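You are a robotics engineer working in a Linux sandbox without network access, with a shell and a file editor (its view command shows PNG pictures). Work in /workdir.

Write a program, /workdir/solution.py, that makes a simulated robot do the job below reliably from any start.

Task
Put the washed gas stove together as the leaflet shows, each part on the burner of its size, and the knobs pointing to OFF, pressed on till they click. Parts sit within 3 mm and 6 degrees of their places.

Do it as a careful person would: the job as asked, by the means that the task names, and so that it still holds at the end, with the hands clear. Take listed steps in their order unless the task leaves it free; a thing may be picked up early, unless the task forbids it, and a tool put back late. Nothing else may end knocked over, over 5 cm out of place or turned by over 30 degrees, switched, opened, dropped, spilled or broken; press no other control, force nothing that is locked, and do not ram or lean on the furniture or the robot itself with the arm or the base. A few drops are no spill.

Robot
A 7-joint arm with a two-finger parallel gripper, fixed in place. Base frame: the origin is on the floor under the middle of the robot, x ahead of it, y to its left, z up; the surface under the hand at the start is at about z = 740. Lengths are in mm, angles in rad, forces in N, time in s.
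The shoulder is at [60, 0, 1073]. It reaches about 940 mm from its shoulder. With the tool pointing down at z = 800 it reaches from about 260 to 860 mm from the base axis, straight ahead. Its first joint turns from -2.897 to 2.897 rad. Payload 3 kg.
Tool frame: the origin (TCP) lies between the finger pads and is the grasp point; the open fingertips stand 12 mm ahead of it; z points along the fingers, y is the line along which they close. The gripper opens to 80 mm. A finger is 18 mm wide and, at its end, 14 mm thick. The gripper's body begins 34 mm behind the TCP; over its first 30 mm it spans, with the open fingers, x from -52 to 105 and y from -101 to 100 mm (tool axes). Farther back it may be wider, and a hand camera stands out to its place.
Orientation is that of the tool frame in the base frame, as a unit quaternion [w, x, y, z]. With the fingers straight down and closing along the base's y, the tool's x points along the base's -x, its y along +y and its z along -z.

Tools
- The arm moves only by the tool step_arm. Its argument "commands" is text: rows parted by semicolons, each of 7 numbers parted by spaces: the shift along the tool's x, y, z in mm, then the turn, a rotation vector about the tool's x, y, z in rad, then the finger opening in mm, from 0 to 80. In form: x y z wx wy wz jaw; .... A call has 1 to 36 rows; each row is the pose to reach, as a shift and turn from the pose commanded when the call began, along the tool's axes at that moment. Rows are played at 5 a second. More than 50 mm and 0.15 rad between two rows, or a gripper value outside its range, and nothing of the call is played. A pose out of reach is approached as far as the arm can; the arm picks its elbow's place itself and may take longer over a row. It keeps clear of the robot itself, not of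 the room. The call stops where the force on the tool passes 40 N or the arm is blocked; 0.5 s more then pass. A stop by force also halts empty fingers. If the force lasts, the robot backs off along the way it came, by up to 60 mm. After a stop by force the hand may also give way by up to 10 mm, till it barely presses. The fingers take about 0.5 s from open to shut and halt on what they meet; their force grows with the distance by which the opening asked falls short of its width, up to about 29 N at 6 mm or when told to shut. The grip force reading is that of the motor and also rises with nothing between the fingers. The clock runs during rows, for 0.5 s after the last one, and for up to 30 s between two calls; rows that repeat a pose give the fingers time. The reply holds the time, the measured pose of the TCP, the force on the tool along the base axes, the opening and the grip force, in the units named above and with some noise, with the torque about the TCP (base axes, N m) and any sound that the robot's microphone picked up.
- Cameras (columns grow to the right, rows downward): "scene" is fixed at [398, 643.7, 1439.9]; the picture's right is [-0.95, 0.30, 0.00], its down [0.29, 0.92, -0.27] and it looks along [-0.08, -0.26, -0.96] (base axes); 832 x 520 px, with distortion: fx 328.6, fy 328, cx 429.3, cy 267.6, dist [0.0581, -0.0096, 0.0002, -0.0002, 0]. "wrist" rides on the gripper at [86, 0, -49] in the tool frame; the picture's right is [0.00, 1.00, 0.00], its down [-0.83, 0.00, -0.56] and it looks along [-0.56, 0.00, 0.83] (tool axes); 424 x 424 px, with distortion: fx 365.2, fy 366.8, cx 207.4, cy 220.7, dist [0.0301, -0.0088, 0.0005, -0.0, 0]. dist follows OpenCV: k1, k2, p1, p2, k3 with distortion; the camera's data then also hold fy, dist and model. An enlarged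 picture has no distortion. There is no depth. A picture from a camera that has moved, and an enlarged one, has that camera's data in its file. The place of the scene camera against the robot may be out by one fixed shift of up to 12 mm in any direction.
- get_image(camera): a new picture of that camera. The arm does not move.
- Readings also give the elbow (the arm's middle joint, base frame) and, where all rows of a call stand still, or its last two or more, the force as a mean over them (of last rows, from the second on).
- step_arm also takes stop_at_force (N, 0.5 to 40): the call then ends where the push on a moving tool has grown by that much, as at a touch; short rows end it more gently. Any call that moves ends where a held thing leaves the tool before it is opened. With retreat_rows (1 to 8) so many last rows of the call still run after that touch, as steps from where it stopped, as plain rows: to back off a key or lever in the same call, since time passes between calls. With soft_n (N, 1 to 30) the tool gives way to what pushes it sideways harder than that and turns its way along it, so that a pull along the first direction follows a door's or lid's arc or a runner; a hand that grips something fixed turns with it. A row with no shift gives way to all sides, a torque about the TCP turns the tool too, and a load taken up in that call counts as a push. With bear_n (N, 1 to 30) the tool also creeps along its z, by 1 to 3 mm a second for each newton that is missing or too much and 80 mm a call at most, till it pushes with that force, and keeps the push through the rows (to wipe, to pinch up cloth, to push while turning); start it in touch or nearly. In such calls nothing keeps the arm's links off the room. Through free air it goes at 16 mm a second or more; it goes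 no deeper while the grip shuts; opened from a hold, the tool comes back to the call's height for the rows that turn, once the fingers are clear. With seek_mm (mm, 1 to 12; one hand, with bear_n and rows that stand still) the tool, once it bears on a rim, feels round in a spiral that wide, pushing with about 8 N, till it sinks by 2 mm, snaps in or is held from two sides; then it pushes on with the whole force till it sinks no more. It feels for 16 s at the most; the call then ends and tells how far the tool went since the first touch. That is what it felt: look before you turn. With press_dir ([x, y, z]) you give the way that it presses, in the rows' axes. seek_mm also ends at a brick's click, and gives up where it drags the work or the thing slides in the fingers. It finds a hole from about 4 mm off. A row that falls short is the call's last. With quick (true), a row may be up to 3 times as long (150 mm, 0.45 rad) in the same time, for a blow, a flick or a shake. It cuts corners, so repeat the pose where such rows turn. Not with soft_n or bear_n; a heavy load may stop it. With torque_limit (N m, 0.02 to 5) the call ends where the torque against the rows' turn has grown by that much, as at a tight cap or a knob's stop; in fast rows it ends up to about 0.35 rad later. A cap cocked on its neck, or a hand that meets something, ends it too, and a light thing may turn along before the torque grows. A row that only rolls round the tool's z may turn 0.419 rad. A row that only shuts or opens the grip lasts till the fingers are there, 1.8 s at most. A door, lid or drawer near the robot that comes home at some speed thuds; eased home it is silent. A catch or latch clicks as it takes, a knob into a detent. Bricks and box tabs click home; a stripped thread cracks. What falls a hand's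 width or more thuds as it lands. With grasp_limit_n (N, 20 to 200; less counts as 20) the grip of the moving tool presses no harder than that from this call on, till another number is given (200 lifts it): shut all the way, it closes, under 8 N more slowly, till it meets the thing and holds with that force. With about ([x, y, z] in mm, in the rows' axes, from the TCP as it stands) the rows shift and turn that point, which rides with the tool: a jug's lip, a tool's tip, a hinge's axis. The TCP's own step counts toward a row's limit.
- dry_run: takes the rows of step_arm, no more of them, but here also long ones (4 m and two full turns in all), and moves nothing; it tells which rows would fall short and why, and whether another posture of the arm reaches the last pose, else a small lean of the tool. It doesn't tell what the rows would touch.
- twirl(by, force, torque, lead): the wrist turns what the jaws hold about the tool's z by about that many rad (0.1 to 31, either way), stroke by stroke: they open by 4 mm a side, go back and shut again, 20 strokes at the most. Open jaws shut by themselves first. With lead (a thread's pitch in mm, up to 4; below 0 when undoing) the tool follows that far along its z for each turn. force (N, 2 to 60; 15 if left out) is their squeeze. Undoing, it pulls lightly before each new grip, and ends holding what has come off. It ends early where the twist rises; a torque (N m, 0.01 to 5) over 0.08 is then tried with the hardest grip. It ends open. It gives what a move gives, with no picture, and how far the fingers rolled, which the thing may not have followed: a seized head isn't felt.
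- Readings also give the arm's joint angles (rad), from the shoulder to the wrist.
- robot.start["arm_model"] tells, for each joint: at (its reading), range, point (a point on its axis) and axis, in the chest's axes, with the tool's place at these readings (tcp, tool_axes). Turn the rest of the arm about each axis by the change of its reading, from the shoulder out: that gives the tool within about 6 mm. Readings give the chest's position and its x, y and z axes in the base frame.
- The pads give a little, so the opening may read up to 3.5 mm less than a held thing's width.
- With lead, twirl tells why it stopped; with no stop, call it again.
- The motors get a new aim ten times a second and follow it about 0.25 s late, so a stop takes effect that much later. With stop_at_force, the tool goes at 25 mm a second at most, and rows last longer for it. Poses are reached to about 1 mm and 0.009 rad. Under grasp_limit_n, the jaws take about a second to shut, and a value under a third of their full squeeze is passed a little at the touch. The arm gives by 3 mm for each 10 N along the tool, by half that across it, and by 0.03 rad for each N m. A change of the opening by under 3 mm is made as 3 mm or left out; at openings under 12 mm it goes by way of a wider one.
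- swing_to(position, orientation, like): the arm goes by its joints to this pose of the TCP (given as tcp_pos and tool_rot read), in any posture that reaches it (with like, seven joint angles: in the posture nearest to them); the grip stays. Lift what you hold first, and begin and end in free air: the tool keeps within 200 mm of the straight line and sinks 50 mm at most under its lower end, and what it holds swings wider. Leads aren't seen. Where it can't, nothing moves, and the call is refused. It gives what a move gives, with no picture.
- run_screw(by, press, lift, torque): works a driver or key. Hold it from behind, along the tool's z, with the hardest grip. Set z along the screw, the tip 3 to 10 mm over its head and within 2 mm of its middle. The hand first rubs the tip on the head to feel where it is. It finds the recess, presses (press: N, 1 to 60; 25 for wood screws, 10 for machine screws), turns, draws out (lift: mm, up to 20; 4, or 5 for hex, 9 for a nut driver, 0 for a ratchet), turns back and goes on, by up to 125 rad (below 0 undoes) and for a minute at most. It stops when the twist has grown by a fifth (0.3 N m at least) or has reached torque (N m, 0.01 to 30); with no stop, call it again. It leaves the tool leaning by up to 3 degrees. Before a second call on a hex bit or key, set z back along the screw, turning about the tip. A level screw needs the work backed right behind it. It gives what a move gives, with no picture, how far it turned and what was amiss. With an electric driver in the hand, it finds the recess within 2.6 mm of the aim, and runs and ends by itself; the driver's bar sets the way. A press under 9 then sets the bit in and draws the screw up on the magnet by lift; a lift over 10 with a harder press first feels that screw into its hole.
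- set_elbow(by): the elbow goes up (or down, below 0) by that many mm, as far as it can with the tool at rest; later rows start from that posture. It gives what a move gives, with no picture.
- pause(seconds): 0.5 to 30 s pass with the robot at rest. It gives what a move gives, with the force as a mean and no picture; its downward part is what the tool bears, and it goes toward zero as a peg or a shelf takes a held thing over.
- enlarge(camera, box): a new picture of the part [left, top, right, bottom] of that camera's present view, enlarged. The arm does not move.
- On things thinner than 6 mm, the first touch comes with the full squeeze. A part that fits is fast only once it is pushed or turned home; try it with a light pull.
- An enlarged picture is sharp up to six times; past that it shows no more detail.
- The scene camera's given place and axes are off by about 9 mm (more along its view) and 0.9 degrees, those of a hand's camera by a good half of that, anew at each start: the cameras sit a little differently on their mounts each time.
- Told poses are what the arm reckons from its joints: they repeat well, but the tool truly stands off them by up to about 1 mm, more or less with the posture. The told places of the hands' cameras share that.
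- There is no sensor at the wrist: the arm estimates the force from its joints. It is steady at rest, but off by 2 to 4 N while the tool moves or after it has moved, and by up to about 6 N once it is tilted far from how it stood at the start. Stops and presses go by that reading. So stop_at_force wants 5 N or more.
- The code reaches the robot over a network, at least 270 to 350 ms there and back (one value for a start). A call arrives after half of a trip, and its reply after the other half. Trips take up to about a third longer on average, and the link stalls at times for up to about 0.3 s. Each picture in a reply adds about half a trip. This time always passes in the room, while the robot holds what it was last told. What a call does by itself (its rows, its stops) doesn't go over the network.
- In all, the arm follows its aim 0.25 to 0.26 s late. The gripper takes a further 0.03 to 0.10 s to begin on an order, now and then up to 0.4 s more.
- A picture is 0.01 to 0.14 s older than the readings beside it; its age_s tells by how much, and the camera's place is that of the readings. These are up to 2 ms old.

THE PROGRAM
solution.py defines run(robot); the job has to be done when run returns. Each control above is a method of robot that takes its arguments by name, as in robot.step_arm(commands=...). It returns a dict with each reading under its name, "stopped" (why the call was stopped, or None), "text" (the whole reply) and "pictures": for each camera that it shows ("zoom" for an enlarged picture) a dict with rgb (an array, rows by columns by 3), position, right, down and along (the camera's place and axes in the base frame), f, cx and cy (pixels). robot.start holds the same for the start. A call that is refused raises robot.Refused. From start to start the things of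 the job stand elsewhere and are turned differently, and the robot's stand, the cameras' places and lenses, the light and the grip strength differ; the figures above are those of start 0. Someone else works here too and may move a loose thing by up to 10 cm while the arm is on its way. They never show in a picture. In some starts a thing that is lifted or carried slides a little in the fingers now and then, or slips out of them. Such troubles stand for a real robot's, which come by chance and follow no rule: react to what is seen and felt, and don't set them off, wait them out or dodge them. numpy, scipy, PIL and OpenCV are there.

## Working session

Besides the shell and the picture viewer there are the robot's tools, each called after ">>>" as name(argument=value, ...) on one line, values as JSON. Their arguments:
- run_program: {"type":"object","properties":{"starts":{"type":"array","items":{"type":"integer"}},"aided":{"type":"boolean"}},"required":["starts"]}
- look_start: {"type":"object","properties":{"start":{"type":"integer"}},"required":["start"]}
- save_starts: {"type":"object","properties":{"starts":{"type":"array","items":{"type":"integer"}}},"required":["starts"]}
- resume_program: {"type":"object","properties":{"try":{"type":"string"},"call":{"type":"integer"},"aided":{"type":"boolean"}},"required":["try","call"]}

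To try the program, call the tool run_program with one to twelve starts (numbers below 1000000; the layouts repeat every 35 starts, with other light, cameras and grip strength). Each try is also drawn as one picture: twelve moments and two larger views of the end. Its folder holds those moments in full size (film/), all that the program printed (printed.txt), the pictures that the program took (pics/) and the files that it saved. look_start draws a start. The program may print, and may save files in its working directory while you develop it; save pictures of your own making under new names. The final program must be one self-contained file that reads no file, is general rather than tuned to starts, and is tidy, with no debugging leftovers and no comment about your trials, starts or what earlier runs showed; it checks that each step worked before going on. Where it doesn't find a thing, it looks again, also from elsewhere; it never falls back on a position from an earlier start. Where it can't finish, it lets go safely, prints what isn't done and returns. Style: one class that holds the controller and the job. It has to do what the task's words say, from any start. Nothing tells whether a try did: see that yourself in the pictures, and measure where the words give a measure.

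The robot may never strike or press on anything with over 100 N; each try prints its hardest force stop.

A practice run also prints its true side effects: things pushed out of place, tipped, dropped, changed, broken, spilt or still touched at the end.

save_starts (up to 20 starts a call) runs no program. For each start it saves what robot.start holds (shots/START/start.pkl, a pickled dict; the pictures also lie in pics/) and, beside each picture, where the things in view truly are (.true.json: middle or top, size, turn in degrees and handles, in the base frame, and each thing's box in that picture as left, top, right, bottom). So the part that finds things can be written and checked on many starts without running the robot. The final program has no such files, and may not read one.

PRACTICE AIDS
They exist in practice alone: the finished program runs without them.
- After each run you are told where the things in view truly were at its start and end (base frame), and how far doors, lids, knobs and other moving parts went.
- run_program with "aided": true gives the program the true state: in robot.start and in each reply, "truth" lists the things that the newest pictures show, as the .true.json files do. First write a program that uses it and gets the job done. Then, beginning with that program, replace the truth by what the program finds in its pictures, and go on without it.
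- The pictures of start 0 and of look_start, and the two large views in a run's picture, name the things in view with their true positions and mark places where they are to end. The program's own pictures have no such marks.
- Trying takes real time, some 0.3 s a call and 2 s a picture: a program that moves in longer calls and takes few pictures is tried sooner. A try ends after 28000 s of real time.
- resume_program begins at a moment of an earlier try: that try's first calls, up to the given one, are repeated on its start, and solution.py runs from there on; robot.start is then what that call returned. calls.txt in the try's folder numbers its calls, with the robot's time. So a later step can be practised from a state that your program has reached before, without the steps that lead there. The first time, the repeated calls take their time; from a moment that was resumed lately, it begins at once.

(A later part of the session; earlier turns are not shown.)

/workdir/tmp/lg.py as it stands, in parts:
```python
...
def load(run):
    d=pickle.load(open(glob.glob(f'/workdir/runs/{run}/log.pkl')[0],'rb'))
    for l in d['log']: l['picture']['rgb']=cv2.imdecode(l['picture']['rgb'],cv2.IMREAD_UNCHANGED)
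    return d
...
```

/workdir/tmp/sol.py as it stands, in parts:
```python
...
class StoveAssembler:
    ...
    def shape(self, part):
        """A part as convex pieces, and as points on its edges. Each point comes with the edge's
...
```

```bash
cd /workdir && sed -n 1,420p solution.py
```

```text
"""Puts the washed gas stove together: dishes, crowns, caps, pan supports, then the knobs.

Everything is found with the wrist camera, which is first calibrated on the red flame marks of
the stove. Parts are located by fitting their shapes to the edges in the pictures: where they
lie, in the fingers, and once more on their seats. Grips and paths are checked against a height
map of the surroundings and against the reach of the arm.

Poses are 4 x 4 matrices in the base frame, lengths in mm. The stove's frame has its origin on
the top plate under the middle burner, x to the right and y to the back. A part's frame has its
origin under the middle of the part and z up; a knob points along its y.
"""
from contextlib import suppress
from itertools import cycle, product
from types import SimpleNamespace

import cv2
import numpy as np
from scipy.ndimage import maximum_filter
from scipy.optimize import least_squares
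from scipy.spatial.transform import Rotation

COUNTER_Z = 740.0
STOVE_HEIGHT = 66.0
BOARD_HEIGHT = 8.0
BURNERS = {"large": -170.0, "small": 0.0, "medium": 170.0}
SOCKET_RADIUS = {"large": 28.0, "small": 18.0, "medium": 23.0}
STEM_Y = -130.0
FLAME_MARKS = np.array([[x + dx, y, 0.5] for x in BURNERS.values()
                        for dx, y in ((-29.5, -131.0), (-21.0, -155.8))])
SHOULDER = np.array([60.0, 0.0, 1073.0])
DOWN = np.diag([-1.0, 1.0, -1.0, 1.0])
MAP_CORNER, MAP_CELL, MAP_SIZE = np.array([-500.0, -1100.0]), 2.0, (1150, 900)
# Room kept round things, how far under the top of the boards the fingertips may go, and the cost of it.
MARGINS = ((15, 0, 0.0), (10, 0, 0.6), (6, 0, 2.0), (4, 2, 5.0), (2, BOARD_HEIGHT, 12.0))
OUTLINE, CREASE, GROOVE, PAINT = 1, 2, 3, 4
KINDS = ("drip dish", "burner crown", "burner cap", "pan support", "knob")
SIZED = KINDS[:3]
MIDDLE = dict(zip(KINDS, (6.0, 13.0, 9.0, 10.0, 13.0)))
SEAT_LEVEL = dict(zip(KINDS, (0.0, 10.0, 24.0, 0.0, 3.0)))
ENGAGEMENT = dict(zip(KINDS, (18.0, 8.0, 6.0, 12.0, 12.0)))
WAIST = {"burner crown": 14.0, "burner cap": 8.75, "knob": 7.5}
# How a knob can lie other than upright: its tilt, the direction of that, and its turn about its own axis.
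KNOB_RESTS = [*product([180], range(0, 180, 45), [0]), *product([134], range(0, 360, 15), [0]),
              *product([90], range(0, 360, 30), range(0, 360, 45))]
YAWS = {"knob": range(0, 360, 30), "pan support": range(0, 90, 10)}
# The slants that are searched for a stray part: a number of steps, and their direction.
LEANS = [(0, 0), *((steps, towards) for steps in (1, 2, 3) for towards in range(0, 360, 60 // steps))]
LOOKALIKES = {"drip dish": ["pan support"], "pan support": [], **dict.fromkeys(WAIST, list(WAIST))}
# How far a part may be off a guessed pose, along and about the base's axes.
LYING_FLAT, LYING_ASKEW = (15, 15, 4, 0.04, 0.04, 0.3), (15, 15, 8, 0.4, 0.4, 0.4)
LEANING = (20, 20, 20, 0.4, 0.4, 0.4)
GOOD_FIT = 0.6
STAND_OFF = 70.0
MOST_TWIST = 0.6
DEG = np.pi / 180


def shift(x=0.0, y=0.0, z=0.0):
    pose = np.eye(4)
    pose[:3, 3] = x, y, z
    return pose


def turn(x=0.0, y=0.0, z=0.0):
    pose = np.eye(4)
    pose[:3, :3] = cv2.Rodrigues(np.array([x, y, z], float))[0]
    return pose


def nudge(change):
    return shift(*change[:3]) @ turn(*change[3:6])


def difference(start, end):
    """The shift and rotation vector that lead from one pose to the other, in the first's axes."""
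    step = np.linalg.inv(start) @ end
    return np.r_[step[:3, 3], Rotation.from_matrix(step[:3, :3]).as_rotvec()]


def apply(pose, points):
    return np.asarray(points, float) @ pose[:3, :3].T + pose[:3, 3]


def unit(vectors):
    return vectors / (np.linalg.norm(vectors, axis=-1, keepdims=True) + 1e-12)


def wrap(angle):
    return (angle + np.pi) % (2 * np.pi) - np.pi


def block(xs, ys, zs):
    return np.array(list(product(xs, ys, zs)), float)


def circle(radius, z, angles):
    return np.c_[radius * np.cos(angles), radius * np.sin(angles), np.full(len(angles), z)]


class StoveAssembler:
    """Holds the controller and the job."""

    def __init__(self, robot):
        self.robot = robot
        self.note(robot.start)
        self.aim = self.tool.copy()
        self.jaw = float(np.clip(self.width, 0, 80))
        self.mount = np.linalg.inv(self.tool) @ self.told_camera(robot.start["pictures"]["wrist"])
        self.camera_error = np.zeros(6)
        self.last_view = None
        self.stove = None
        self.leaflet = None
        self.leaflet_half_width = 270
        self.parts = [SimpleNamespace(kind=kind, size=size if kind in SIZED else None, pose=None, burner=None,
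                                      in_hand=None, strayed=False, failures=0, tried=[])
                      for kind in KINDS for size in BURNERS]
        self.held = None
        self.hold = None
        self.vacated = []
        self.shapes = {}
        self.hand_clouds = {}

    # ------------------------------------------------------------------ moving

    def note(self, reply):
        w, x, y, z = reply["tool_rot"]
        self.tool = shift(*reply["tcp_pos"])
        self.tool[:3, :3] = Rotation.from_quat([x, y, z, w]).as_matrix()
        self.width = reply["width"]
        self.reply = reply

    def play(self, poses, pressing=False, **options):
        """Moves through the poses, one to a row; tells whether the last one was reached."""
        for first in range(0, len(poses), 36):
            rows = poses[first:first + 36]
            commands = "; ".join(" ".join(f"{v:.4f}" for v in (*difference(self.aim, pose), self.jaw))
                                 for pose in rows)
            self.note(self.robot.step_arm(commands=commands, **options))
            if self.reply["stopped"] or "out of reach" in self.reply["text"]:
                self.aim = self.tool.copy()
                return False
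            # The robot keeps its own commanded pose; this copy is drawn gently to the readings.
            far = np.linalg.norm(rows[-1][:3, 3] - self.aim[:3, 3]) > 100
            gain = 0.0 if pressing else 0.6 if far else 0.2
            self.aim = rows[-1] @ nudge(gain * difference(rows[-1], self.tool))
        return True

    @staticmethod
    def heading(pose):
        """Splits a tool pose into the yaw that the last joint can take and the remaining lean."""
        azimuth = np.arctan2(pose[1, 3], pose[0, 3] - SHOULDER[0])
        yaw = np.arctan2(-pose[1, 0] - pose[0, 1], pose[1, 1] - pose[0, 0])
        yaw = azimuth + 0.78 + wrap(yaw - azimuth - 0.78)
        return yaw, difference(turn(z=yaw) @ DOWN, pose)[3:]

    def line(self, start, end, step=30.0, eased=True, swing=0.11):
        """Poses along a straight line, at most a step apart, that keeps away from the shoulder."""
        (yaw0, lean0), (yaw1, lean1) = self.heading(start), self.heading(end)
        track = np.linspace(start[:3, 3], end[:3, 3], 41)
        away = track[:, :2] - SHOULDER[:2]
        radii = np.linalg.norm(away, axis=1, keepdims=True)
        track[:, :2] += unit(away) * np.maximum(0.0, min(380.0, *radii[[0, -1], 0]) - radii)
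        lengths = np.r_[0, np.cumsum(np.linalg.norm(np.diff(track, axis=0), axis=1) + 1e-9)]
        span = max(lengths[-1] / step, (abs(yaw1 - yaw0) + np.linalg.norm(lean1 - lean0)) / swing)
        speeds = np.ones(int(span) + (3 if eased else 1))
        if eased:
            speeds[[0, 1, -2, -1]] = 0.3, 0.7, 0.7, 0.3
        return [shift(*(np.interp(s * lengths[-1], lengths, axis) for axis in track.T))
                @ turn(z=(1 - s) * yaw0 + s * yaw1) @ DOWN @ turn(*((1 - s) * lean0 + s * lean1))
                for s in np.cumsum(speeds) / speeds.sum()]

    def glide(self, goal, step=30.0, **options):
        return self.play(self.line(self.aim, goal, step, step > 5) + [goal], **options)

    def route(self, start, goal, cloud, ground):
        """Up, across and down, no higher than the hand and its load need to clear everything.
        Where the direct way strains the arm, the hand stands upright on the way."""
        middle = self.line(start, goal, np.inf, swing=np.inf)[1]
        upright = shift(*middle[:3, 3]) @ turn(z=self.heading(middle)[0]) @ DOWN
        routes = []
        for stops in ([start, goal], [start, upright, goal]):
            level = -np.inf
            for pose in [start] + [p for a, b in zip(stops, stops[1:]) for p in self.line(a, b, 15.0)]:
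                points = apply(pose, cloud)
                level = max(level, pose[2, 3] + np.max(self.height_at(ground, points) - points[:, 2]) + 14)
            corners = [start, *(shift(z=max(0.0, level - pose[2, 3])) @ pose for pose in stops), goal]
            poses = [pose for a, b in zip(corners, corners[1:]) if np.abs(a - b).max() > 1e-3
                     for pose in self.line(a, b, 28.0 if self.held else 42.0)] + [goal]
            routes.append((np.isinf(self.strain(np.array(poses))).sum(), poses))
            if not routes[-1][0]:
                break
        return min(routes, key=lambda route: route[0])[1]

    def untwist(self, cloud, ground):
        """Takes out the twist that the upper arm gathers on long ways, before that runs the first
        joint to its end."""
        if abs(self.reply["joint angles"][2]) > MOST_TWIST:
            self.note(self.robot.set_elbow(by=150))
        if abs(self.reply["joint angles"][2]) > MOST_TWIST:
            points = apply(self.aim, cloud) + circle(25, 0, np.arange(6) * np.pi / 3)[:, None]
            rise = max(0.0, np.max(self.height_at(ground, points) - points[..., 2]) + 60)
            if rise == 0 or self.glide(shift(z=rise) @ self.aim):
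                _, lift, twist, elbow, _, bend, roll = self.reply["joint angles"]
                x, y, _ = self.tool[:3, 3] - 207 * self.tool[:3, 2] - SHOULDER
                posture = [float(np.arctan2(y, x)), float(lift * np.cos(twist)), 0.0, elbow, 0.0, bend, roll]
                with suppress(self.robot.Refused):
                    self.note(self.robot.swing_to(position=self.reply["tcp_pos"], orientation=self.reply["tool_rot"],
                                                  like=posture))
                    self.aim = self.tool.copy()

    def travel(self, goal):
        """Goes to a pose over everything in the way; tells whether it got there with its load."""
        cloud = np.vstack(self.hand_cloud(max(self.width, self.jaw)))
        if self.held:
            cloud = np.vstack([cloud, apply(self.held.in_hand, self.shape(self.held).corners)])
        ground = self.height_maps(self.held)[0]
        for _ in range(3):
            self.untwist(cloud, ground)
            self.play(self.route(self.aim, goal, cloud, ground))
            if self.reply["stopped"]:
                return False
            if self.reply["elbow"][2] < SHOULDER[2] + 20:
                self.note(self.robot.set_elbow(by=150))
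            if np.all(np.abs(difference(self.tool, goal)) < np.repeat([3, 0.04], 3)):
                return True
        return False

    def grip(self, opening, rows):
        self.jaw = float(opening)
        self.play([self.aim] * rows, pressing=True)

    # ------------------------------------------------------------------ reach and clearance

    @staticmethod
    def strain(poses):
        """How near each tool pose takes the arm to its limits; infinite beyond them."""
        along, facing = poses[:, :3, 2], -poses[:, :3, 0]
        flange = poses[:, :3, 3] - 207 * along - SHOULDER
        forearm = unit(flange * [1, 1, 0]) - [0, 0, 0.5]
        for _ in range(4):
            offset = unit(forearm - along * np.sum(forearm * along, 1, keepdims=True))
            wrist = flange - 88 * offset
            span = np.linalg.norm(wrist, axis=1)
            slope = (np.arcsin(wrist[:, 2] / span) - 0.2116
                     - np.arccos(np.clip((span ** 2 + 47624) / (785.6 * span), -1, 1)))[:, None]
            outward = unit(wrist * [1, 1, 0])
            forearm = outward * np.cos(slope) + [0, 0, 1] * np.sin(slope)
        under = outward * np.sin(slope) - [0, 0, 1] * np.cos(slope)
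        twist = np.arctan2(np.abs(np.sum(np.cross(forearm, under) * along, 1)), np.sum(under * along, 1))
        bend = np.arccos(np.clip(np.sum(forearm * along, 1), -1, 1))
        roll = np.arctan2(np.sum(np.cross(offset, facing) * along, 1), np.sum(offset * facing, 1))
        slack = np.array([(709 - span) / 25, (span - 213) / 30, (bend - 0.22) / 0.3, (2.7 - bend) / 0.4,
                          (1.3 - twist) / 0.6, (2.72 - np.abs(wrap(roll + 0.785))) / 0.4,
                          (1085 - poses[:, 2, 3]) / 5])
        return np.where(slack.min(0) < 0, np.inf, 3 * np.sum(np.clip(1 - slack, 0, 1) ** 2, 0))

    @staticmethod
    def finger_blocks(opening):
        half = opening / 2
        return [np.vstack([block((-10, 10), (side * half, side * (half + thick)), [z])
                           for z, thick in ((12, 14), (-34, 26))]) for side in (-1, 1)]

    def hand_cloud(self, opening):
        """Points on the fingers, and on the rest of the hand, in the tool's frame."""
        def skin(corners, spacing):
            edges = corners[[1, 2, 4]] - corners[0]
            counts = np.ceil(np.linalg.norm(edges, axis=1) / spacing).astype(int) + 1
            grid = block(*(np.linspace(0, 1, n) for n in counts[::-1]))
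            grid = grid[((grid == 0) | (grid == 1)).any(1)]
            weights = np.prod(np.where(block(*[(0, 1)] * 3)[None], grid[:, None], 1 - grid[:, None]), 2)
            return weights @ corners

        opening = round(opening)
        if opening not in self.hand_clouds:
            body = [skin(block(*box), spacing) for *box, spacing in (
                ((-20, 20), (-102, 102), (-34, -55), 7), ((-28, 28), (-102, 102), (-55, -105), 12),
                ((-53, -20), (-18, 18), (-48, -88), 8), ((74, 106), (-18, 18), (-43, -85), 8),
                ((20, 76), (-16, 16), (-62, -100), 10))]
            body += [circle(radius, z, np.arange(0, 360, 15) * DEG)
                     for radius, z in ((50, -110), (60, -140), (65, -180), (80, -220), (90, -270))]
            self.hand_clouds[opening] = (np.vstack([skin(c, 5) for c in self.finger_blocks(opening)]),
                                         np.vstack(body))
        return self.hand_clouds[opening]

    def fixtures(self):
        """Convex blocks for the stove, the leaflet and the fitted back of the counter."""
        if self.stove is None:
            return [block((-500, 1300), (-1100, 1200), [COUNTER_Z + 160])]
        blocks = [block((-262, 262), (-172, 102), [0]), block((195, 215), (100, 122), [-25]),
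                  block((-900, 900), (480, 900), [500]), block((470, 900), (275, 480), [220])]
        for size, x in BURNERS.items():
            blocks += [circle(radius, z, np.arange(0, 360, 20) * DEG) + [x, y, 0]
                       for radius, y, z in ((SOCKET_RADIUS[size], 0, 18), (3, STEM_Y, 15))]
        sides = -self.leaflet_half_width, self.leaflet_half_width
        return ([apply(self.stove, corners) for corners in blocks]
                + [apply(self.leaflet, block(sides, (y, 240), [min(2.1 * (y + 6), 280)])) for y in range(0, 138, 6)])

    def height_maps(self, without=None):
        """The top of everything but one part, widened by each of the margins."""
        blocks = self.fixtures() + [apply(part.pose, piece) for part in self.parts
                                    if part is not without and part.pose is not None
                                    for piece in self.shape(part).pieces]
        heights = np.zeros(MAP_SIZE, np.float32)
        for corners in sorted(blocks, key=lambda corners: corners[:, 2].max()):
            self.fill(heights, (corners[:, :2] - MAP_CORNER) / MAP_CELL, corners[:, 2].max())
        discs = (cv2.getStructuringElement(cv2.MORPH_ELLIPSE, (2 * int(margin / MAP_CELL) + 1,) * 2)
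                 for margin, _, _ in MARGINS)
        return [cv2.max(cv2.dilate(heights, disc), float(self.board_level() - depth))
                for disc, (_, depth, _) in zip(discs, MARGINS)]

    def board_level(self):
        return BOARD_HEIGHT + (COUNTER_Z if self.stove is None else self.stove[2, 3] - STOVE_HEIGHT)

    @staticmethod
    def fill(canvas, corners, value):
        hull = cv2.convexHull(np.rint(np.clip(corners, -4000, 4000) * 16).astype(np.int32))
        cv2.fillConvexPoly(canvas, hull, float(value), shift=4)

    @staticmethod
    def height_at(heights, points):
        cell = np.rint((points[..., :2] - MAP_CORNER) / MAP_CELL).astype(int)
        return heights[cell[..., 1].clip(0, MAP_SIZE[0] - 1), cell[..., 0].clip(0, MAP_SIZE[1] - 1)]

    def crowding(self, pose, opening, maps):
        """How near the hand comes to other things on its way down to a pose."""
        fingers, body = (apply(pose, points) for points in self.hand_cloud(opening))
        for heights, (margin, _, cost) in zip(maps, MARGINS):
            under_body = np.maximum(self.height_at(heights, body), self.board_level())
            if (np.all(fingers[:, 2] > self.height_at(heights, fingers) - 0.3)
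                    and np.all(body[:, 2] > under_body + 1.5 + 0.6 * margin)):
                return cost
        return np.inf

    def cheapest(self, poses, costs, opening, maps):
        """Of tool poses with their own costs, the best one that is in reach and clear of things."""
        costs = np.asarray(costs) + self.strain(np.array(poses))
        best, lowest = None, np.inf
        for i in np.argsort(costs):
            if costs[i] >= lowest:
                break
            cost = costs[i] + self.crowding(poses[i], opening, maps)
            if cost < lowest:
                best, lowest = i, cost
        return best, lowest

    # ------------------------------------------------------------------ the camera

    @staticmethod
    def told_camera(picture):
        pose = shift(*picture["position"])
        axes = np.array([picture["right"], picture["down"], picture["along"]]).T
        pose[:3, :3] = Rotation.from_matrix(axes).as_matrix()
        return pose

    def camera(self, view):
        return view.told @ nudge(self.camera_error)

    @staticmethod
    def project(view, camera, points):
        """Array coordinates (column, row) of points in a picture."""
        local = (points - camera[:3, 3]) @ camera[:3, :3]
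        x, y = np.moveaxis(local[..., :2] / np.maximum(local[..., 2:], 1.0), -1, 0)
        k1, k2, p1, p2 = view.dist[:4]
        r2 = np.minimum(x * x + y * y, 2.0)
        scale = 1 + k1 * r2 + k2 * r2 * r2
        bent = np.stack([x * scale + 2 * p1 * x * y + p2 * (r2 + 2 * x * x),
                         y * scale + 2 * p2 * x * y + p1 * (r2 + 2 * y * y)], -1)
        return bent * view.focal + view.centre

    def cast(self, view, pixels, z):
        """Where the rays of pixels meet the level z."""
        matrix = np.array([[view.focal[0], 0, view.centre[0]], [0, view.focal[1], view.centre[1]], [0, 0, 1]])
        flat = cv2.undistortPoints(np.array(pixels, float).reshape(-1, 1, 2), matrix, view.dist)[:, 0]
        camera = self.camera(view)
        rays = np.c_[flat, np.ones(len(flat))] @ camera[:3, :3].T
        return camera[:3, 3] + rays * (z - camera[2, 3]) / np.minimum(rays[:, 2:], -0.05)

    def look(self):
        self.last_view = self.view_of(self.robot.get_image(camera="wrist")["pictures"]["wrist"])
        return self.last_view

    def view_of(self, picture):
        view = SimpleNamespace(
            rgb=picture["rgb"], told=self.told_camera(picture), dist=np.array(picture["dist"], float),
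            focal=np.array([picture["f"], picture["fy"]]), centre=np.array([picture["cx"], picture["cy"]]) - 0.5,
            smooth=cv2.GaussianBlur(picture["rgb"].astype(np.float32) + 12, (0, 0), 0.7))
        change = np.log(view.smooth[:, 2:] / view.smooth[:, :-2])
        view.grain = np.median(np.abs(change.mean(2)) + np.abs(change[..., 0] - change[..., 2]))
        hidden = np.zeros(view.rgb.shape[:2], np.uint8)
        for corners in self.finger_blocks(self.width):
            self.fill(hidden, self.project(view, self.mount @ nudge(self.camera_error), corners), 1)
        view.free = cv2.dilate(hidden, np.ones((13, 13), np.uint8)) == 0
        view.free[[0, 1, 2, -3, -2, -1]] = view.free[:, [0, 1, 2, -3, -2, -1]] = False
        return view

    def look_at(self, target, distance, tilt=20, yaw=0):
        """Takes a picture of a point from as near as may be to the wanted distance, tilt from the
        vertical and yaw against the arm's own direction (degrees)."""
        azimuth = np.arctan2(target[1], target[0] - SHOULDER[0])
        options = list(product(range(-90, 181, 15), (5, 12, 20, 27, 34, 42, 50), (1.0, 0.87, 0.75, 1.2)))
        back = np.linalg.inv(self.mount)
        poses = [shift(*target) @ turn(z=azimuth + a * DEG) @ DOWN @ turn(y=-t * DEG)
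                 @ turn(z=np.pi / 2) @ shift(z=-distance * d) @ back for a, t, d in options]
        costs = [((a - yaw) / 30) ** 2 + ((t - tilt) / 12) ** 2 + ((d - 1) / 0.13) ** 2 for a, t, d in options]
        best, _ = self.cheapest(poses, costs, 80, self.height_maps(self.held)[:1])
        if best is not None:
            self.travel(poses[best])
        return self.look()

    # ------------------------------------------------------------------ the stove

    @staticmethod
    def red_spots(view):
        """The middles of small red marks on an even ground."""
        colour = view.rgb.astype(np.float32) + 4
        ground = cv2.medianBlur(view.rgb, 31).astype(np.float32) + 4
        gain = np.log(colour / ground)
        red, yellow = gain[..., 0] - gain[..., 1], gain[..., 1] - gain[..., 2]
        count, labels, boxes, _ = cv2.connectedComponentsWithStats((red > 0.2).astype(np.uint8))
        spots = []
```

```bash
cd /workdir && cat src/c_job.py
```

```text
    # ------------------------------------------------------------------ choosing grips

    def grips(self, part, for_pressing, finely):
        """Ways to hold a part: the tool's pose in the part's frame, the opening, the width that
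        the fingers should then read, and a cost."""
        across, around = 2 * self.radius(part), range(0, 360, 5 if finely else 15)
        pitches = range(-66, 67, 3) if finely else (0, -10, 10, -20, 20, -28, 28, -36, 36, -44, 44)
        frame = np.eye(4)
        # Each hold: yaws, the pinched point, the roll, the level of the fingertips, the width, a cost.
        if self.overturned(part, part.pose):
            waist, axis = apply(part.pose, [0, 0, WAIST[part.kind]]), part.pose[:3, 2]
            frame = np.linalg.inv(part.pose) @ shift(*waist) @ turn(z=np.arctan2(axis[1], axis[0]))
            floor = max(self.lowest(part, part.pose), self.height_at(self.height_maps(part)[-1], waist))
            holds = [(around if axis[2] < -0.99 else (0, 180), (0, 0, 0), 0, max(floor + 0.5 - waist[2], -depth),
                      across, cost) for depth, cost in ((10, 0), (4, 3))]
        elif part.kind == "drip dish":
            holds = [(around, (0, -61 * side, 8.5), -9 * side, 4.6, 0, 0) for side in (-1, 1)]
        elif part.kind == "burner crown":
            holds = [(around, (0, 0, 14), 0, 4, across, 0), (around, (0, 0, 14), 0, 10, across, 2)]
        elif part.kind == "burner cap":
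            holds = [(around, (0, 0, 9), 0, 4, across, 0), (around, (0, 0, 9), 0, 7, across, 3)]
        elif part.kind == "pan support":
            holds = [(range(45, 360, 90), (43 * side, 0, 49), 0, 40, 6, 0.3 * (side > 0)) for side in (-1, 1)]
        else:
            holds = [((90, 270), (0, 0, 21), 0, 16.5, 11, 0)]
            if for_pressing:
                pitches = 0, -6, 6
            else:
                holds += [(around, (0, 0, 9), 0, 3, across, 1), (around, (0, 0, 12), 0, 9.5, across, 3)]
        grips = []
        for (yaws, pinch, roll, tips, width, cost), pitch in product(holds, pitches):
            sin, cos = np.sin(pitch * DEG), np.cos(pitch * DEG)
            x = 10 * np.clip(sin, -0.5, 0.5)
            z = 12 - (pinch[2] - tips - abs(10 - abs(x)) * abs(sin)) / cos
            hold = shift(*pinch) @ DOWN @ turn(x=roll * DEG) @ turn(y=-pitch * DEG) @ shift(-x, 0, -z)
            grips += [SimpleNamespace(pose=frame @ turn(z=yaw * DEG) @ hold, opening=min(width + 14, 80),
                                      width=width, cost=cost + (pitch / 20) ** 2) for yaw in yaws]
        return grips

    def plan(self, part, goals, for_pressing=False):
        """The best grip with which the part can be taken and also be put at one of the goals."""
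        if not goals:
            return None
        maps = self.height_maps(part)
        plan = self.best_grip(part, self.grips(part, for_pressing, False), goals, maps)
        if plan.cost > 12 and not for_pressing:
            finer = self.best_grip(part, self.grips(part, for_pressing, True), goals, maps)
            plan = min(plan, finer, key=lambda option: option.cost)
        return plan if np.isfinite(plan.cost) else None

    def best_grip(self, part, grips, goals, maps):
        """Weighs grips by reach and room at both ends. Those that were tried in vain count as worse."""
        picks = np.array([part.pose @ grip.pose for grip in grips])
        costs = (np.array([grip.cost for grip in grips]) + self.strain(picks)
                 + 0.5 * self.strain(picks @ shift(z=-STAND_OFF))
                 + (picks[:, 2, 1] / 0.25) ** 2 + (1 - picks[:, 2, 2] ** 2) * 3)
        for old in part.tried:
            costs += 1.5 * ((np.linalg.norm((picks - old)[:, :3, 3], axis=1) < 12)
                            & (np.abs(picks[:, :3, 1] @ old[:3, 1]) > 0.95))
        best = SimpleNamespace(cost=np.inf)
        for i in np.argsort(costs):
            if costs[i] >= best.cost - 0.5:
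                break
            cost = costs[i] + max(self.crowding(pose, grips[i].opening, maps)
                                  for pose in (picks[i], picks[i] @ shift(z=-STAND_OFF)))
            if cost < best.cost:
                goal, further = self.choose_goal(picks[i], grips[i].pose, grips[i].opening, goals, maps)
                if cost + further < best.cost:
                    best = SimpleNamespace(grip=grips[i], goal=goal, cost=cost + further)
        return best

    def choose_goal(self, start, grip, opening, goals, maps):
        """Of the poses at which a part may end, the one best reached from a tool pose."""
        def raised(pose):
            return shift(z=max(0.0, self.stove[2, 3] + 70 - pose[2, 3])) @ pose

        tools = np.array(goals) @ grip
        slope = np.abs(tools[:, 2, 1])
        costs = np.where(slope < 0.2, 5 * slope + 0.5 * self.strain(tools @ shift(z=-STAND_OFF)), np.inf)
        for i in np.flatnonzero(np.isfinite(costs)):
            way = np.array(self.line(raised(start), raised(tools[i]), 120.0, eased=False, swing=0.4))
            costs[i] += 6 * np.isinf(self.strain(way)).mean() + 0.06 * len(way)
        best, cost = self.cheapest(tools, costs, opening, maps)
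        return None if best is None else goals[best], cost

    def seat(self, part, burner):
        return self.stove @ shift(BURNERS[burner], STEM_Y * (part.kind == "knob"), SEAT_LEVEL[part.kind])

    def seats(self, part, burner):
        step = {"pan support": 90, "knob": 360}.get(part.kind, 15)
        return [self.seat(part, burner) @ turn(z=yaw * DEG) for yaw in range(0, 360, step)]

    @staticmethod
    def misplacement(part, pose, goal):
        """How far a pose is from a goal: aside and above in mm, tipped and turned in degrees."""
        local = np.linalg.inv(goal) @ pose
        yaw = np.arctan2(local[1, 0] - local[0, 1], local[0, 0] + local[1, 1])
        turned = {"pan support": wrap(4 * yaw) / 4, "knob": yaw}.get(part.kind, 0.0)
        return np.hypot(*local[:2, 3]), local[2, 3], np.arccos(min(local[2, 2], 1)) / DEG, abs(turned) / DEG

    # ------------------------------------------------------------------ taking and putting

    def approach(self, part, goals, for_pressing):
        """Brings the open hand before a part, till a close look confirms the planned grip."""
        overturned = self.overturned(part, part.pose)
        for _ in range(6):
            plan = self.plan(part, goals, for_pressing)
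            if plan is None or self.overturned(part, part.pose) != overturned:
                break
            self.jaw = plan.grip.opening
            if not self.travel(part.pose @ plan.grip.pose @ shift(z=-STAND_OFF)):
                part.tried.append(part.pose @ plan.grip.pose)
            view = self.look()
            pose, quality = self.locate(part, part.pose, [view])
            if quality < GOOD_FIT or not (part.strayed or self.looks_right(part, pose, [view])):
                self.look_for(part, part.pose[:3, 3])
                continue
            found = self.true_dish(part, pose, view) if part.kind == "drip dish" else part
            found.pose = pose
            if found is not part:
                self.look_for(part, pose[:3, 3])
                continue
            target = pose @ plan.grip.pose
            if (np.all(np.abs(difference(self.tool @ shift(z=STAND_OFF), target)) < np.repeat([8, 0.12], 3))
                    and np.isfinite(self.crowding(target, self.jaw, self.height_maps(part)))):
                return plan
        return None

    def take(self, part, goals, for_pressing=False):
        """Grips a part and lifts it. If it is held, returns the goal that suits the grip."""
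        plan = self.approach(part, goals, for_pressing)
        if plan is None:
            return None
        target = part.pose @ plan.grip.pose
        part.tried.append(target)
        if not (self.glide(target @ shift(z=-26), 12) and self.still_there(part) and self.creep(target)):
            self.glide(self.aim @ shift(z=-STAND_OFF), 12)
            return None
        self.grip(0, 5)
        self.hold = SimpleNamespace(grip=plan.grip, origin=part.pose)
        if not self.fingers_full():
            self.let_go()
            return None
        self.held, part.in_hand, part.burner = part, np.linalg.inv(self.tool) @ part.pose, None
        if abs(part.pose[2, 3] - self.board_level()) < 2.5 and part.pose[2, 2] > np.cos(3 * DEG):
            self.vacated.append(shift(*part.pose[:2, 3], self.board_level()))
        start = self.aim
        self.play(self.line(start, shift(z=12) @ start, 3) + self.line(shift(z=12) @ start, shift(z=37) @ start, 8))
        return plan.goal if self.check_load() else None

    def still_there(self, part):
        """A last look before the fingers go round a part."""
        view = self.look()
        free = self.clear_of_others(view, part, part.pose)
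        pose, quality = self.fit(part, part.pose, [view], [free], (4, 4, 3, 0.06, 0.06, 0.05), True)
        return quality > 0.52 and np.linalg.norm((pose - part.pose)[:3, 3]) < 4

    def creep(self, goal):
        """A slow move that gives up only at a touch that is felt again and again."""
        return any(self.glide(goal, 1.0, stop_at_force=force) for force in (8, 9))

    def fingers_full(self):
        return abs(self.width - self.hold.grip.width) < 4.5

    def let_go(self):
        self.held = None
        self.grip(self.hold.grip.opening, 3)
        start = self.aim
        self.play(self.line(start, start @ shift(z=-20), 4)
                  + self.line(start @ shift(z=-20), start @ shift(z=-STAND_OFF), 20))

    def fit_in_hand(self, part, view):
        """The held part's pose and how well it fits. It may have slid in the fingers, and a wide
        one, which is held off its middle, may have drooped."""
        spread = (3, 3, 3, 0.02, 0.02, 0.02) if part.kind == "knob" else (4, 4, 3, 0.06, 0.06, 0.05)
        droops = [(0, -0.085), (0, 0.085), (-0.1, 0), (0.1, 0), (0, -0.17), (0, 0.17)] * (self.radius(part) > 50)
        stages = ([np.eye(4)], [shift(z=3.5), shift(z=6), *(turn(*axis) for axis in droops[:2])],
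                  [shift(x) for x in (-12, -8, -4, 4, 8, 12)],
                  [shift(x, 0, z) @ turn(*axis) for x, z, axis in product((-6, 0, 6), (0, 4), [(0, 0), *droops])])
        pose, quality = self.tool @ part.in_hand, -1.0
        for slides, margin in zip(stages, (0.0, 0.03, 0.05, 0.05)):
            other = max((self.fit(part, self.tool @ slide @ part.in_hand, [view], [view.free], spread, True)
                         for slide in slides), key=lambda fit: fit[1])
            if other[1] > quality + margin:
                pose, quality = other
            if quality > 0.82:
                break
        return pose, quality

    def check_load(self):
        """Measures how the part sits in the fingers. If it is gone, it is searched for."""
        part = self.held
        if self.fingers_full():
            pose, quality = self.fit_in_hand(part, self.look())
            if quality > GOOD_FIT:
                part.in_hand = np.linalg.inv(self.tool) @ pose
            if quality > GOOD_FIT or self.hold.grip.width > 0:
                return True
        self.let_go()
        self.look_for(part, (self.tool @ shift(z=STAND_OFF) @ part.in_hand)[:3, 3])
        return False

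    def carry(self, goal):
        """Brings the held part to a pose; tells whether it is there and still held."""
        for _ in range(2):
            arrived = self.travel(goal @ np.linalg.inv(self.held.in_hand))
            if not self.check_load():
                break
            if arrived:
                return True
        return False

    def lower(self, goal, engagement):
        """Lowers the held part onto a goal till it is borne; returns how far above it stays."""
        part = self.held
        target = goal @ np.linalg.inv(part.in_hand)
        above, entry = shift(z=engagement + 6) @ target, shift(z=engagement + 3) @ target
        if self.play(self.line(self.aim, above, 4, False) + self.line(above, entry, 1.2, False) + [entry]):
            self.aim[:2, 3] += 0.7 * (self.tool - self.aim)[:2, 3]
            self.play([entry] + self.line(entry, shift(z=-3) @ target, 0.8, False), stop_at_force=6)
        part.pose = self.tool @ part.in_hand
        return self.tool[2, 3] - target[2, 3]

    def put(self, goal, engagement):
        """Carries the held part to a goal and sets it down, trying a little to each side if it
        catches on the way in. Tells whether it rests there, still in the fingers."""
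        part, hover = self.held, shift(z=engagement + 16) @ goal
        if not self.carry(hover):
            return False
        for offset in (np.zeros(3), *circle(1.4, 0, np.arange(0, 360, 90) * DEG),
                       *circle(2.8, 0, np.arange(30, 360, 60) * DEG)):
            if part.kind == "knob":
                offset = offset + self.mark_offset(self.last_view)
            if self.lower(shift(*offset) @ goal, engagement) < max(engagement / 2, 4) or not engagement:
                return True
            self.glide(hover @ np.linalg.inv(part.in_hand), 6)
            if not self.check_load():
                break
        return False

    def put_back(self):
        """Returns a part that is still held to where it was taken, or else sets it straight down."""
        part = self.held
        if part and not self.put(self.hold.origin, 0) and self.held:
            self.glide(shift(z=self.board_level() - (self.tool @ part.in_hand)[2, 3]) @ self.aim, 1.0, stop_at_force=6)
            part.pose = self.tool @ part.in_hand
        if self.held:
            self.let_go()

    def press(self):
        """Pushes the held knob down its stem, a little at a time, till it clicks."""
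        start = self.aim
        for _ in range(13):
            if self.heard_click() or not self.glide(shift(z=-1.5) @ self.aim, 0.55, pressing=True):
                break
        clicked = self.heard_click()
        self.glide(shift(z=self.tool[2, 3] - start[2, 3] + 0.5) @ start, 2, pressing=True)
        return clicked

    def heard_click(self):
        return any(sound in line for line in self.reply["text"].splitlines() if "heard" in line
                   for sound in ("snap", "click"))

    def is_seated(self, part, burner, view, allowed):
        """Measures a part on its seat, if need be from a second side. One that is farther aside than
        allowed, or not down and straight, counts as loose again, as does all that rests on it."""
        seat = min(self.seats(part, burner), key=lambda seat: np.abs(seat - part.pose).max())
        views = [view]
        for again in (False, True):
            if again:
                views.append(self.look_at(seat[:3, 3], 110 + 1.5 * self.radius(part), 34, 75))
            pose, quality = self.locate(part, seat, views)
            aside, above, tipped, turned = self.misplacement(part, pose, seat)
            if quality > 0.55 and aside < allowed and abs(above) < 2.6 and tipped < 4.5 and turned < 4.5:
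                part.pose, part.burner = seat, burner
                return True
        part.pose, part.burner = pose, None
        for other in self.parts:
            if other.burner == burner and KINDS.index(part.kind) < KINDS.index(other.kind) < KINDS.index("knob"):
                other.burner = None
        return False

    def loose_parts(self, but=None):
        return [part for part in self.parts if not part.burner and part is not but]

    def blockers(self, part, burner):
        """The other loose parts that lie over a seat, the highest first."""
        seat = self.seat(part, burner)
        return sorted((other for other in self.loose_parts(part) if other.pose is not None
                       and other.pose[2, 3] > self.stove[2, 3] - 20
                       and np.linalg.norm((other.pose - seat)[:2, 3]) < self.radius(part) + self.radius(other)),
                      key=lambda other: -apply(other.pose, self.shape(other).corners)[:, 2].max())

    def is_covered(self, part):
        return part.pose is not None and any(
            other.pose is not None and other.pose[2, 3] > part.pose[2, 3] + 6
            and np.linalg.norm((other.pose - part.pose)[:2, 3]) < self.radius(part) + self.radius(other) - 4
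            for other in self.loose_parts(part))

    def clear_spots(self, part, on_plate):
        """Empty places on the front of the top plate, or else where parts lay before."""
        heights = self.height_maps(part)[0]
        spots = [self.stove @ shift(x, -120) for x in (-85, 85, 228)] if on_plate else self.vacated
        footprint = np.vstack([circle(share * self.radius(part), 0, np.arange(25)) for share in (0.3, 0.7, 1.0)])
        return [spot for spot in spots if self.height_at(heights, apply(spot, footprint)).max() < spot[2, 3] + 1]

    def free_spots(self, part):
        """Poses at which a part can wait for its turn."""
        knob = part.kind == "knob"
        return [spot @ turn(z=yaw * DEG) for spot in self.clear_spots(part, knob)
                for yaw in (range(-75, 136, 15) if knob else range(0, 360, 30))]

    def righting_poses(self, part, tilt):
        """Poses just over the top plate in which a part is tilted towards the front. A cap or crown,
        which would roll off on its side, is held so low that the stove's edge swings it round in
        the fingers on the way in."""
        lean, waist = turn(x=tilt * DEG), shift(z=-WAIST[part.kind])
        spins = [lean @ turn(z=spin * DEG) @ waist for spin in range(0, 360, 5)]
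        highest = np.inf if part.kind == "knob" else 15.5
        return [spot @ shift(z=min(2.5 - self.lowest(part, spin), highest)) @ spin
                for spot in self.clear_spots(part, True) for spin in spins]

    def turn_up(self, part):
        """Turns an overturned part, each time as far as a change of the hand's lean allows; tells
        whether it is upright in the end. Below the top plate, where room is tight, an easy grip comes first."""
        for _ in range(3):
            if not self.overturned(part, part.pose):
                break
            unturned = self.righting_poses(part, 180 if part.pose[2, 2] < -0.5 else 90)
            if self.plan(part, unturned) is None:
                self.make_room(part, unturned)
            options = (self.righting_poses(part, tilt) for tilt in (0, 25, 50, 90, 100, 110, 180)
                       if np.cos(min(tilt + 85, 180) * DEG) <= part.pose[2, 2])
            limit = 20 if part.pose[2, 3] > self.stove[2, 3] - 10 else 9
            goal = self.take(part, min(options, key=lambda goals: max(self.effort(part, goals), limit)))
            if goal is not None and self.carry(shift(*self.stove[:3, 1] * -80) @ goal):
                self.glide(goal @ np.linalg.inv(part.in_hand), 3)
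                self.let_go()
                part.pose = goal
            self.put_back()
            self.look_for(part, part.pose[:3, 3])
        return not self.overturned(part, part.pose)

    def set_aside(self, part):
        if self.overturned(part, part.pose):
            return self.turn_up(part)
        goal = self.take(part, self.free_spots(part))
        if goal is not None and self.put(goal, 0):
            self.let_go()
            return True
        self.put_back()
        return False

    def effort(self, part, goals, for_pressing=False):
        plan = self.plan(part, goals, for_pressing)
        return np.inf if plan is None else plan.cost

    def make_room(self, part, goals):
        """Sets aside a loose neighbour that leaves the hand no room at a part or at its goals."""
        others = [other for other in self.loose_parts(part)
                  if other.pose is not None and not self.overturned(other, other.pose)]
        for other in sorted(others, key=lambda other: min(np.linalg.norm((other.pose - pose)[:3, 3])
                                                          for pose in (part.pose, *goals[:1])))[:4]:
            lying, other.pose = other.pose, None
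            in_the_way = self.plan(part, goals) is not None
            other.pose = lying
            if in_the_way and self.set_aside(other):
                return

    def rescue_knobs(self):
        """Sets aside at once any knob that the assembled burners would put out of reach."""
        others, knobs = self.parts[:-3], self.parts[-3:]
        for knob in knobs:
            if knob.pose is None:
                continue
            lying = [part.pose for part in others]
            for part, burner in zip(others, cycle(BURNERS)):
                part.pose = self.seat(part, burner)
            later = min(self.effort(knob, self.seats(knob, "small"), True), self.effort(knob, self.free_spots(knob)))
            for part, pose in zip(others, lying):
                part.pose = pose
            if later > 6 and self.effort(knob, self.free_spots(knob)) < later - 2:
                self.set_aside(knob)

    def install(self, part, burner):
        """One try at taking a part and seating it; tells whether it worked."""
        knob, seats = part.kind == "knob", self.seats(part, burner)
        if part.pose is None:
            self.look_for(part, self.stove[:3, 3])
        if not (self.turn_up(part) and all(self.set_aside(other) for other in self.blockers(part, burner))):
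            return False
        relayed = knob and self.effort(part, seats, True) > 7
        goals = self.free_spots(part) if relayed else seats
        if self.plan(part, goals) is None:
            self.make_room(part, goals)
        if relayed and not self.set_aside(part) and self.plan(part, seats, True) is None:
            return False
        goal = self.take(part, seats, knob)
        if goal is None or not self.put(goal, ENGAGEMENT[part.kind]):
            self.put_back()
            return False
        clicked = not knob or self.press()
        self.let_go()
        if self.is_seated(part, burner, self.look(), 2.0 if part.failures < 3 else 2.7) and not clicked:
            part.burner = None
        return part.burner is not None

    # ------------------------------------------------------------------ the job

    @staticmethod
    def name(part):
        return f"{part.size} {part.kind}" if part.size else part.kind

    def install_all(self):
        """Seats the loose parts kind by kind. One that lies under another, or gives trouble, waits
        behind the others of its kind."""
        while loose := self.loose_parts():
            part = min(loose, key=lambda part: (KINDS.index(part.kind), self.is_covered(part), part.failures,
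                                                part.pose is None))
            if part.failures >= 7:
                raise RuntimeError(f"the {self.name(part)} could not be seated")
            taken = [other.burner for other in self.parts if other.kind == part.kind]
            burner = part.size or min((burner for burner in BURNERS if burner not in taken),
                                      key=lambda burner: len(self.blockers(part, burner)))
            if not self.install(part, burner):
                part.failures += 1
                part.strayed = True
                self.identify([self.look_at(part.pose[:3, 3], 330, 22, 70 * (part.failures % 3) - 50)])

    def inspect(self):
        """Looks at each burner once more; tells whether all is still in place. Dishes and crowns are
        largely hidden by now, but the supports enclose the dishes and the caps rest on the crowns."""
        for burner in ("large", "medium", "small"):
            view = self.look_at(apply(self.stove, [BURNERS[burner], -50, 20]), 290, 20, 0)
            for part in self.parts:
                if part.burner == burner and part.kind not in ("drip dish", "burner crown"):
                    self.is_seated(part, burner, view, 2.9)
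        return not self.loose_parts()

    def assemble(self):
        self.find_stove()
        self.calibrate()
        self.survey()
        self.rescue_knobs()
        for _ in range(3):
            self.install_all()
            if self.inspect():
                return

    def run(self):
        """Does the job, ends with the hand empty and clear, and prints what is left undone."""
        for step in (self.assemble, self.put_back):
            try:
                step()
            except (RuntimeError, self.robot.Refused) as reason:
                print(f"Stopped: {reason}")
        self.glide(shift(z=max(0.0, COUNTER_Z + 240 - self.aim[2, 3])) @ self.aim)
        undone = [self.name(part) for part in self.loose_parts()]
        print(f"Not done: {', '.join(undone)}" if undone else "The stove is put together.")


def run(robot):
    StoveAssembler(robot).run()
```

```bash
cd /workdir && python3 -c "
import cv2,numpy as np,json
n=[321,323,328,330,336,338,343,345,356,358,360,363]
ims=[]
for i in n:
    im=cv2.imread(f'runs/049_start186/pics/{i:03d}_wrist.png'); cv2.putText(im,str(i),(5,20),0,0.7,(0,255,255),2); ims.append(im)
    j=json.load(open(f'runs/049_start186/pics/{i:03d}_wrist.json')); print(i,j['position'],j['along'])
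cv2.imwrite('tmp/m186.png',np.vstack([np.hstack(ims[k:k+4]) for k in (0,4,8)]))
"
```

```text
321 [758.9, 118.0, 863.0] [0.5403, 0.5014, -0.6758]
323 [761.8, 129.3, 826.1] [0.571, 0.4458, -0.6893]
328 [765.8, 132.8, 837.2] [0.5737, 0.443, -0.689]
330 [560.9, 2.4, 836.2] [-0.4606, 0.8207, -0.3379]
336 [584.8, 46.6, 954.6] [-0.4876, 0.2819, -0.8263]
338 [587.4, 47.7, 909.0] [-0.4964, 0.2688, -0.8255]
343 [587.1, 48.1, 920.1] [-0.4942, 0.2648, -0.828]
345 [281.3, 182.8, 914.6] [0.3973, 0.3979, -0.827]
356 [281.0, 183.7, 956.4] [0.399, 0.3934, -0.8283]
358 [730.3, 111.2, 993.2] [0.6576, 0.1128, -0.7449]
360 [795.6, 25.7, 912.0] [0.5893, 0.4952, -0.6385]
363 [729.7, 111.0, 993.6] [0.6621, 0.1084, -0.7415]
```

View /workdir/tmp/m186.png

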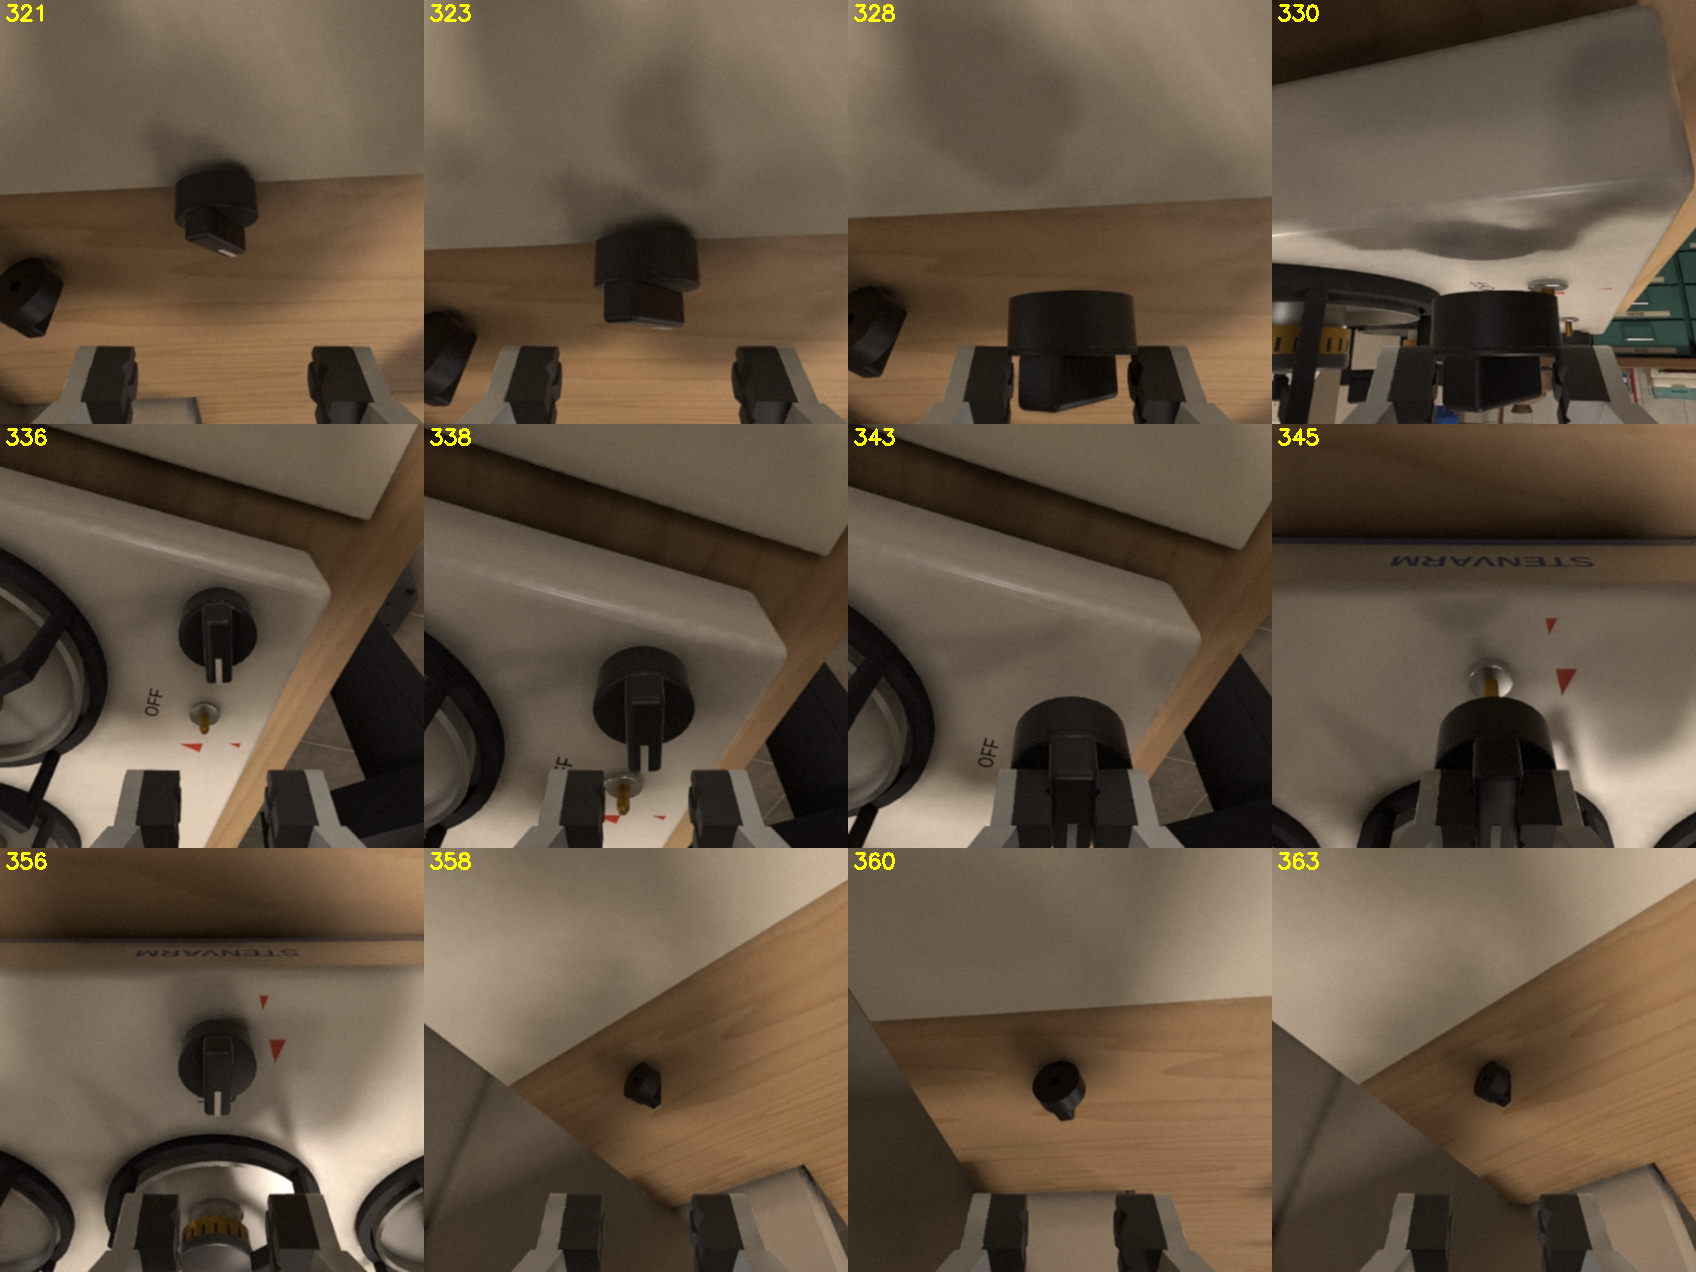

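```bash
cd /workdir && ls runs/049_start186/film && python3 -c "
import cv2,numpy as np,json,glob,os
P=np.array([925,140,760.])
ims=[]
for f in sorted(glob.glob('runs/049_start186/pics/*_wrist.png')):
    j=json.load(open(f[:-4]+'.json'))
    d=P-np.array(j['position']); x,y,z=d@np.array(j['right']),d@np.array(j['down']),d@np.array(j['along'])
    if z>0 and abs(x/z)<0.6 and abs(y/z)<0.6 and int(os.path.basename(f)[:3])<325:
        im=cv2.imread(f); cv2.putText(im,os.path.basename(f)[:3],(5,20),0,0.7,(0,255,255),2); ims.append(im); print(f,round(z))
while len(ims)%4: ims.append(np.zeros_like(ims[0]))
cv2.imwrite('tmp/m186.png',np.vstack([np.hstack(ims[k:k+4]) for k in range(0,len(ims),4)]))
fs=sorted(glob.glob('runs/049_start186/film/*'))
c=[]
for f in fs:
    im=cv2.imread(f); 
    if im.shape[1]<800: continue
    im=cv2.resize(im[130:290,60:260],None,fx=2,fy=2); cv2.putText(im,os.path.basename(f),(5,20),0,0.6,(0,255,255),2); c.append(im)
while len(c)%4: c.append(np.zeros_like(c[0]))
cv2.imwrite('tmp/f186.png',np.vstack([np.hstack(c[k:k+4]) for k in range(0,len(c),4)]))
"
```

```text
00_0s.png
01_42s.png
02_70s.png
03_142s.png
04_194s.png
05_273s.png
06_340s.png
07_483s.png
08_605s.png
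09_845s.png
10_989s.png
11_1141s.png
runs/049_start186/pics/000_wrist.png 692
runs/049_start186/pics/048_wrist.png 420
runs/049_start186/pics/051_wrist.png 406
runs/049_start186/pics/053_wrist.png 435
runs/049_start186/pics/069_wrist.png 244
runs/049_start186/pics/280_wrist.png 176
runs/049_start186/pics/282_wrist.png 139
runs/049_start186/pics/286_wrist.png 137
runs/049_start186/pics/292_wrist.png 336
runs/049_start186/pics/294_wrist.png 231
runs/049_start186/pics/296_wrist.png 311
runs/049_start186/pics/321_wrist.png 170Traceback (most recent call last):
  File "<string>", line 19, in <module>
    cv2.imwrite('tmp/f186.png',np.vstack([np.hstack(c[k:k+4]) for k in range(0,len(c),4)]))
                               ~~~~~~~~~^^^^^^^^^^^^^^^^^^^^^^^^^^^^^^^^^^^^^^^^^^^^^^^^^^
    return _nx.concatenate(arrs, 0, dtype=dtype, casting=casting)
           ~~~~~~~~~~~~~~~^^^^^^^^^^^^^^^^^^^^^^^^^^^^^^^^^^^^^^^
ValueError: need at least one array to concatenate
```

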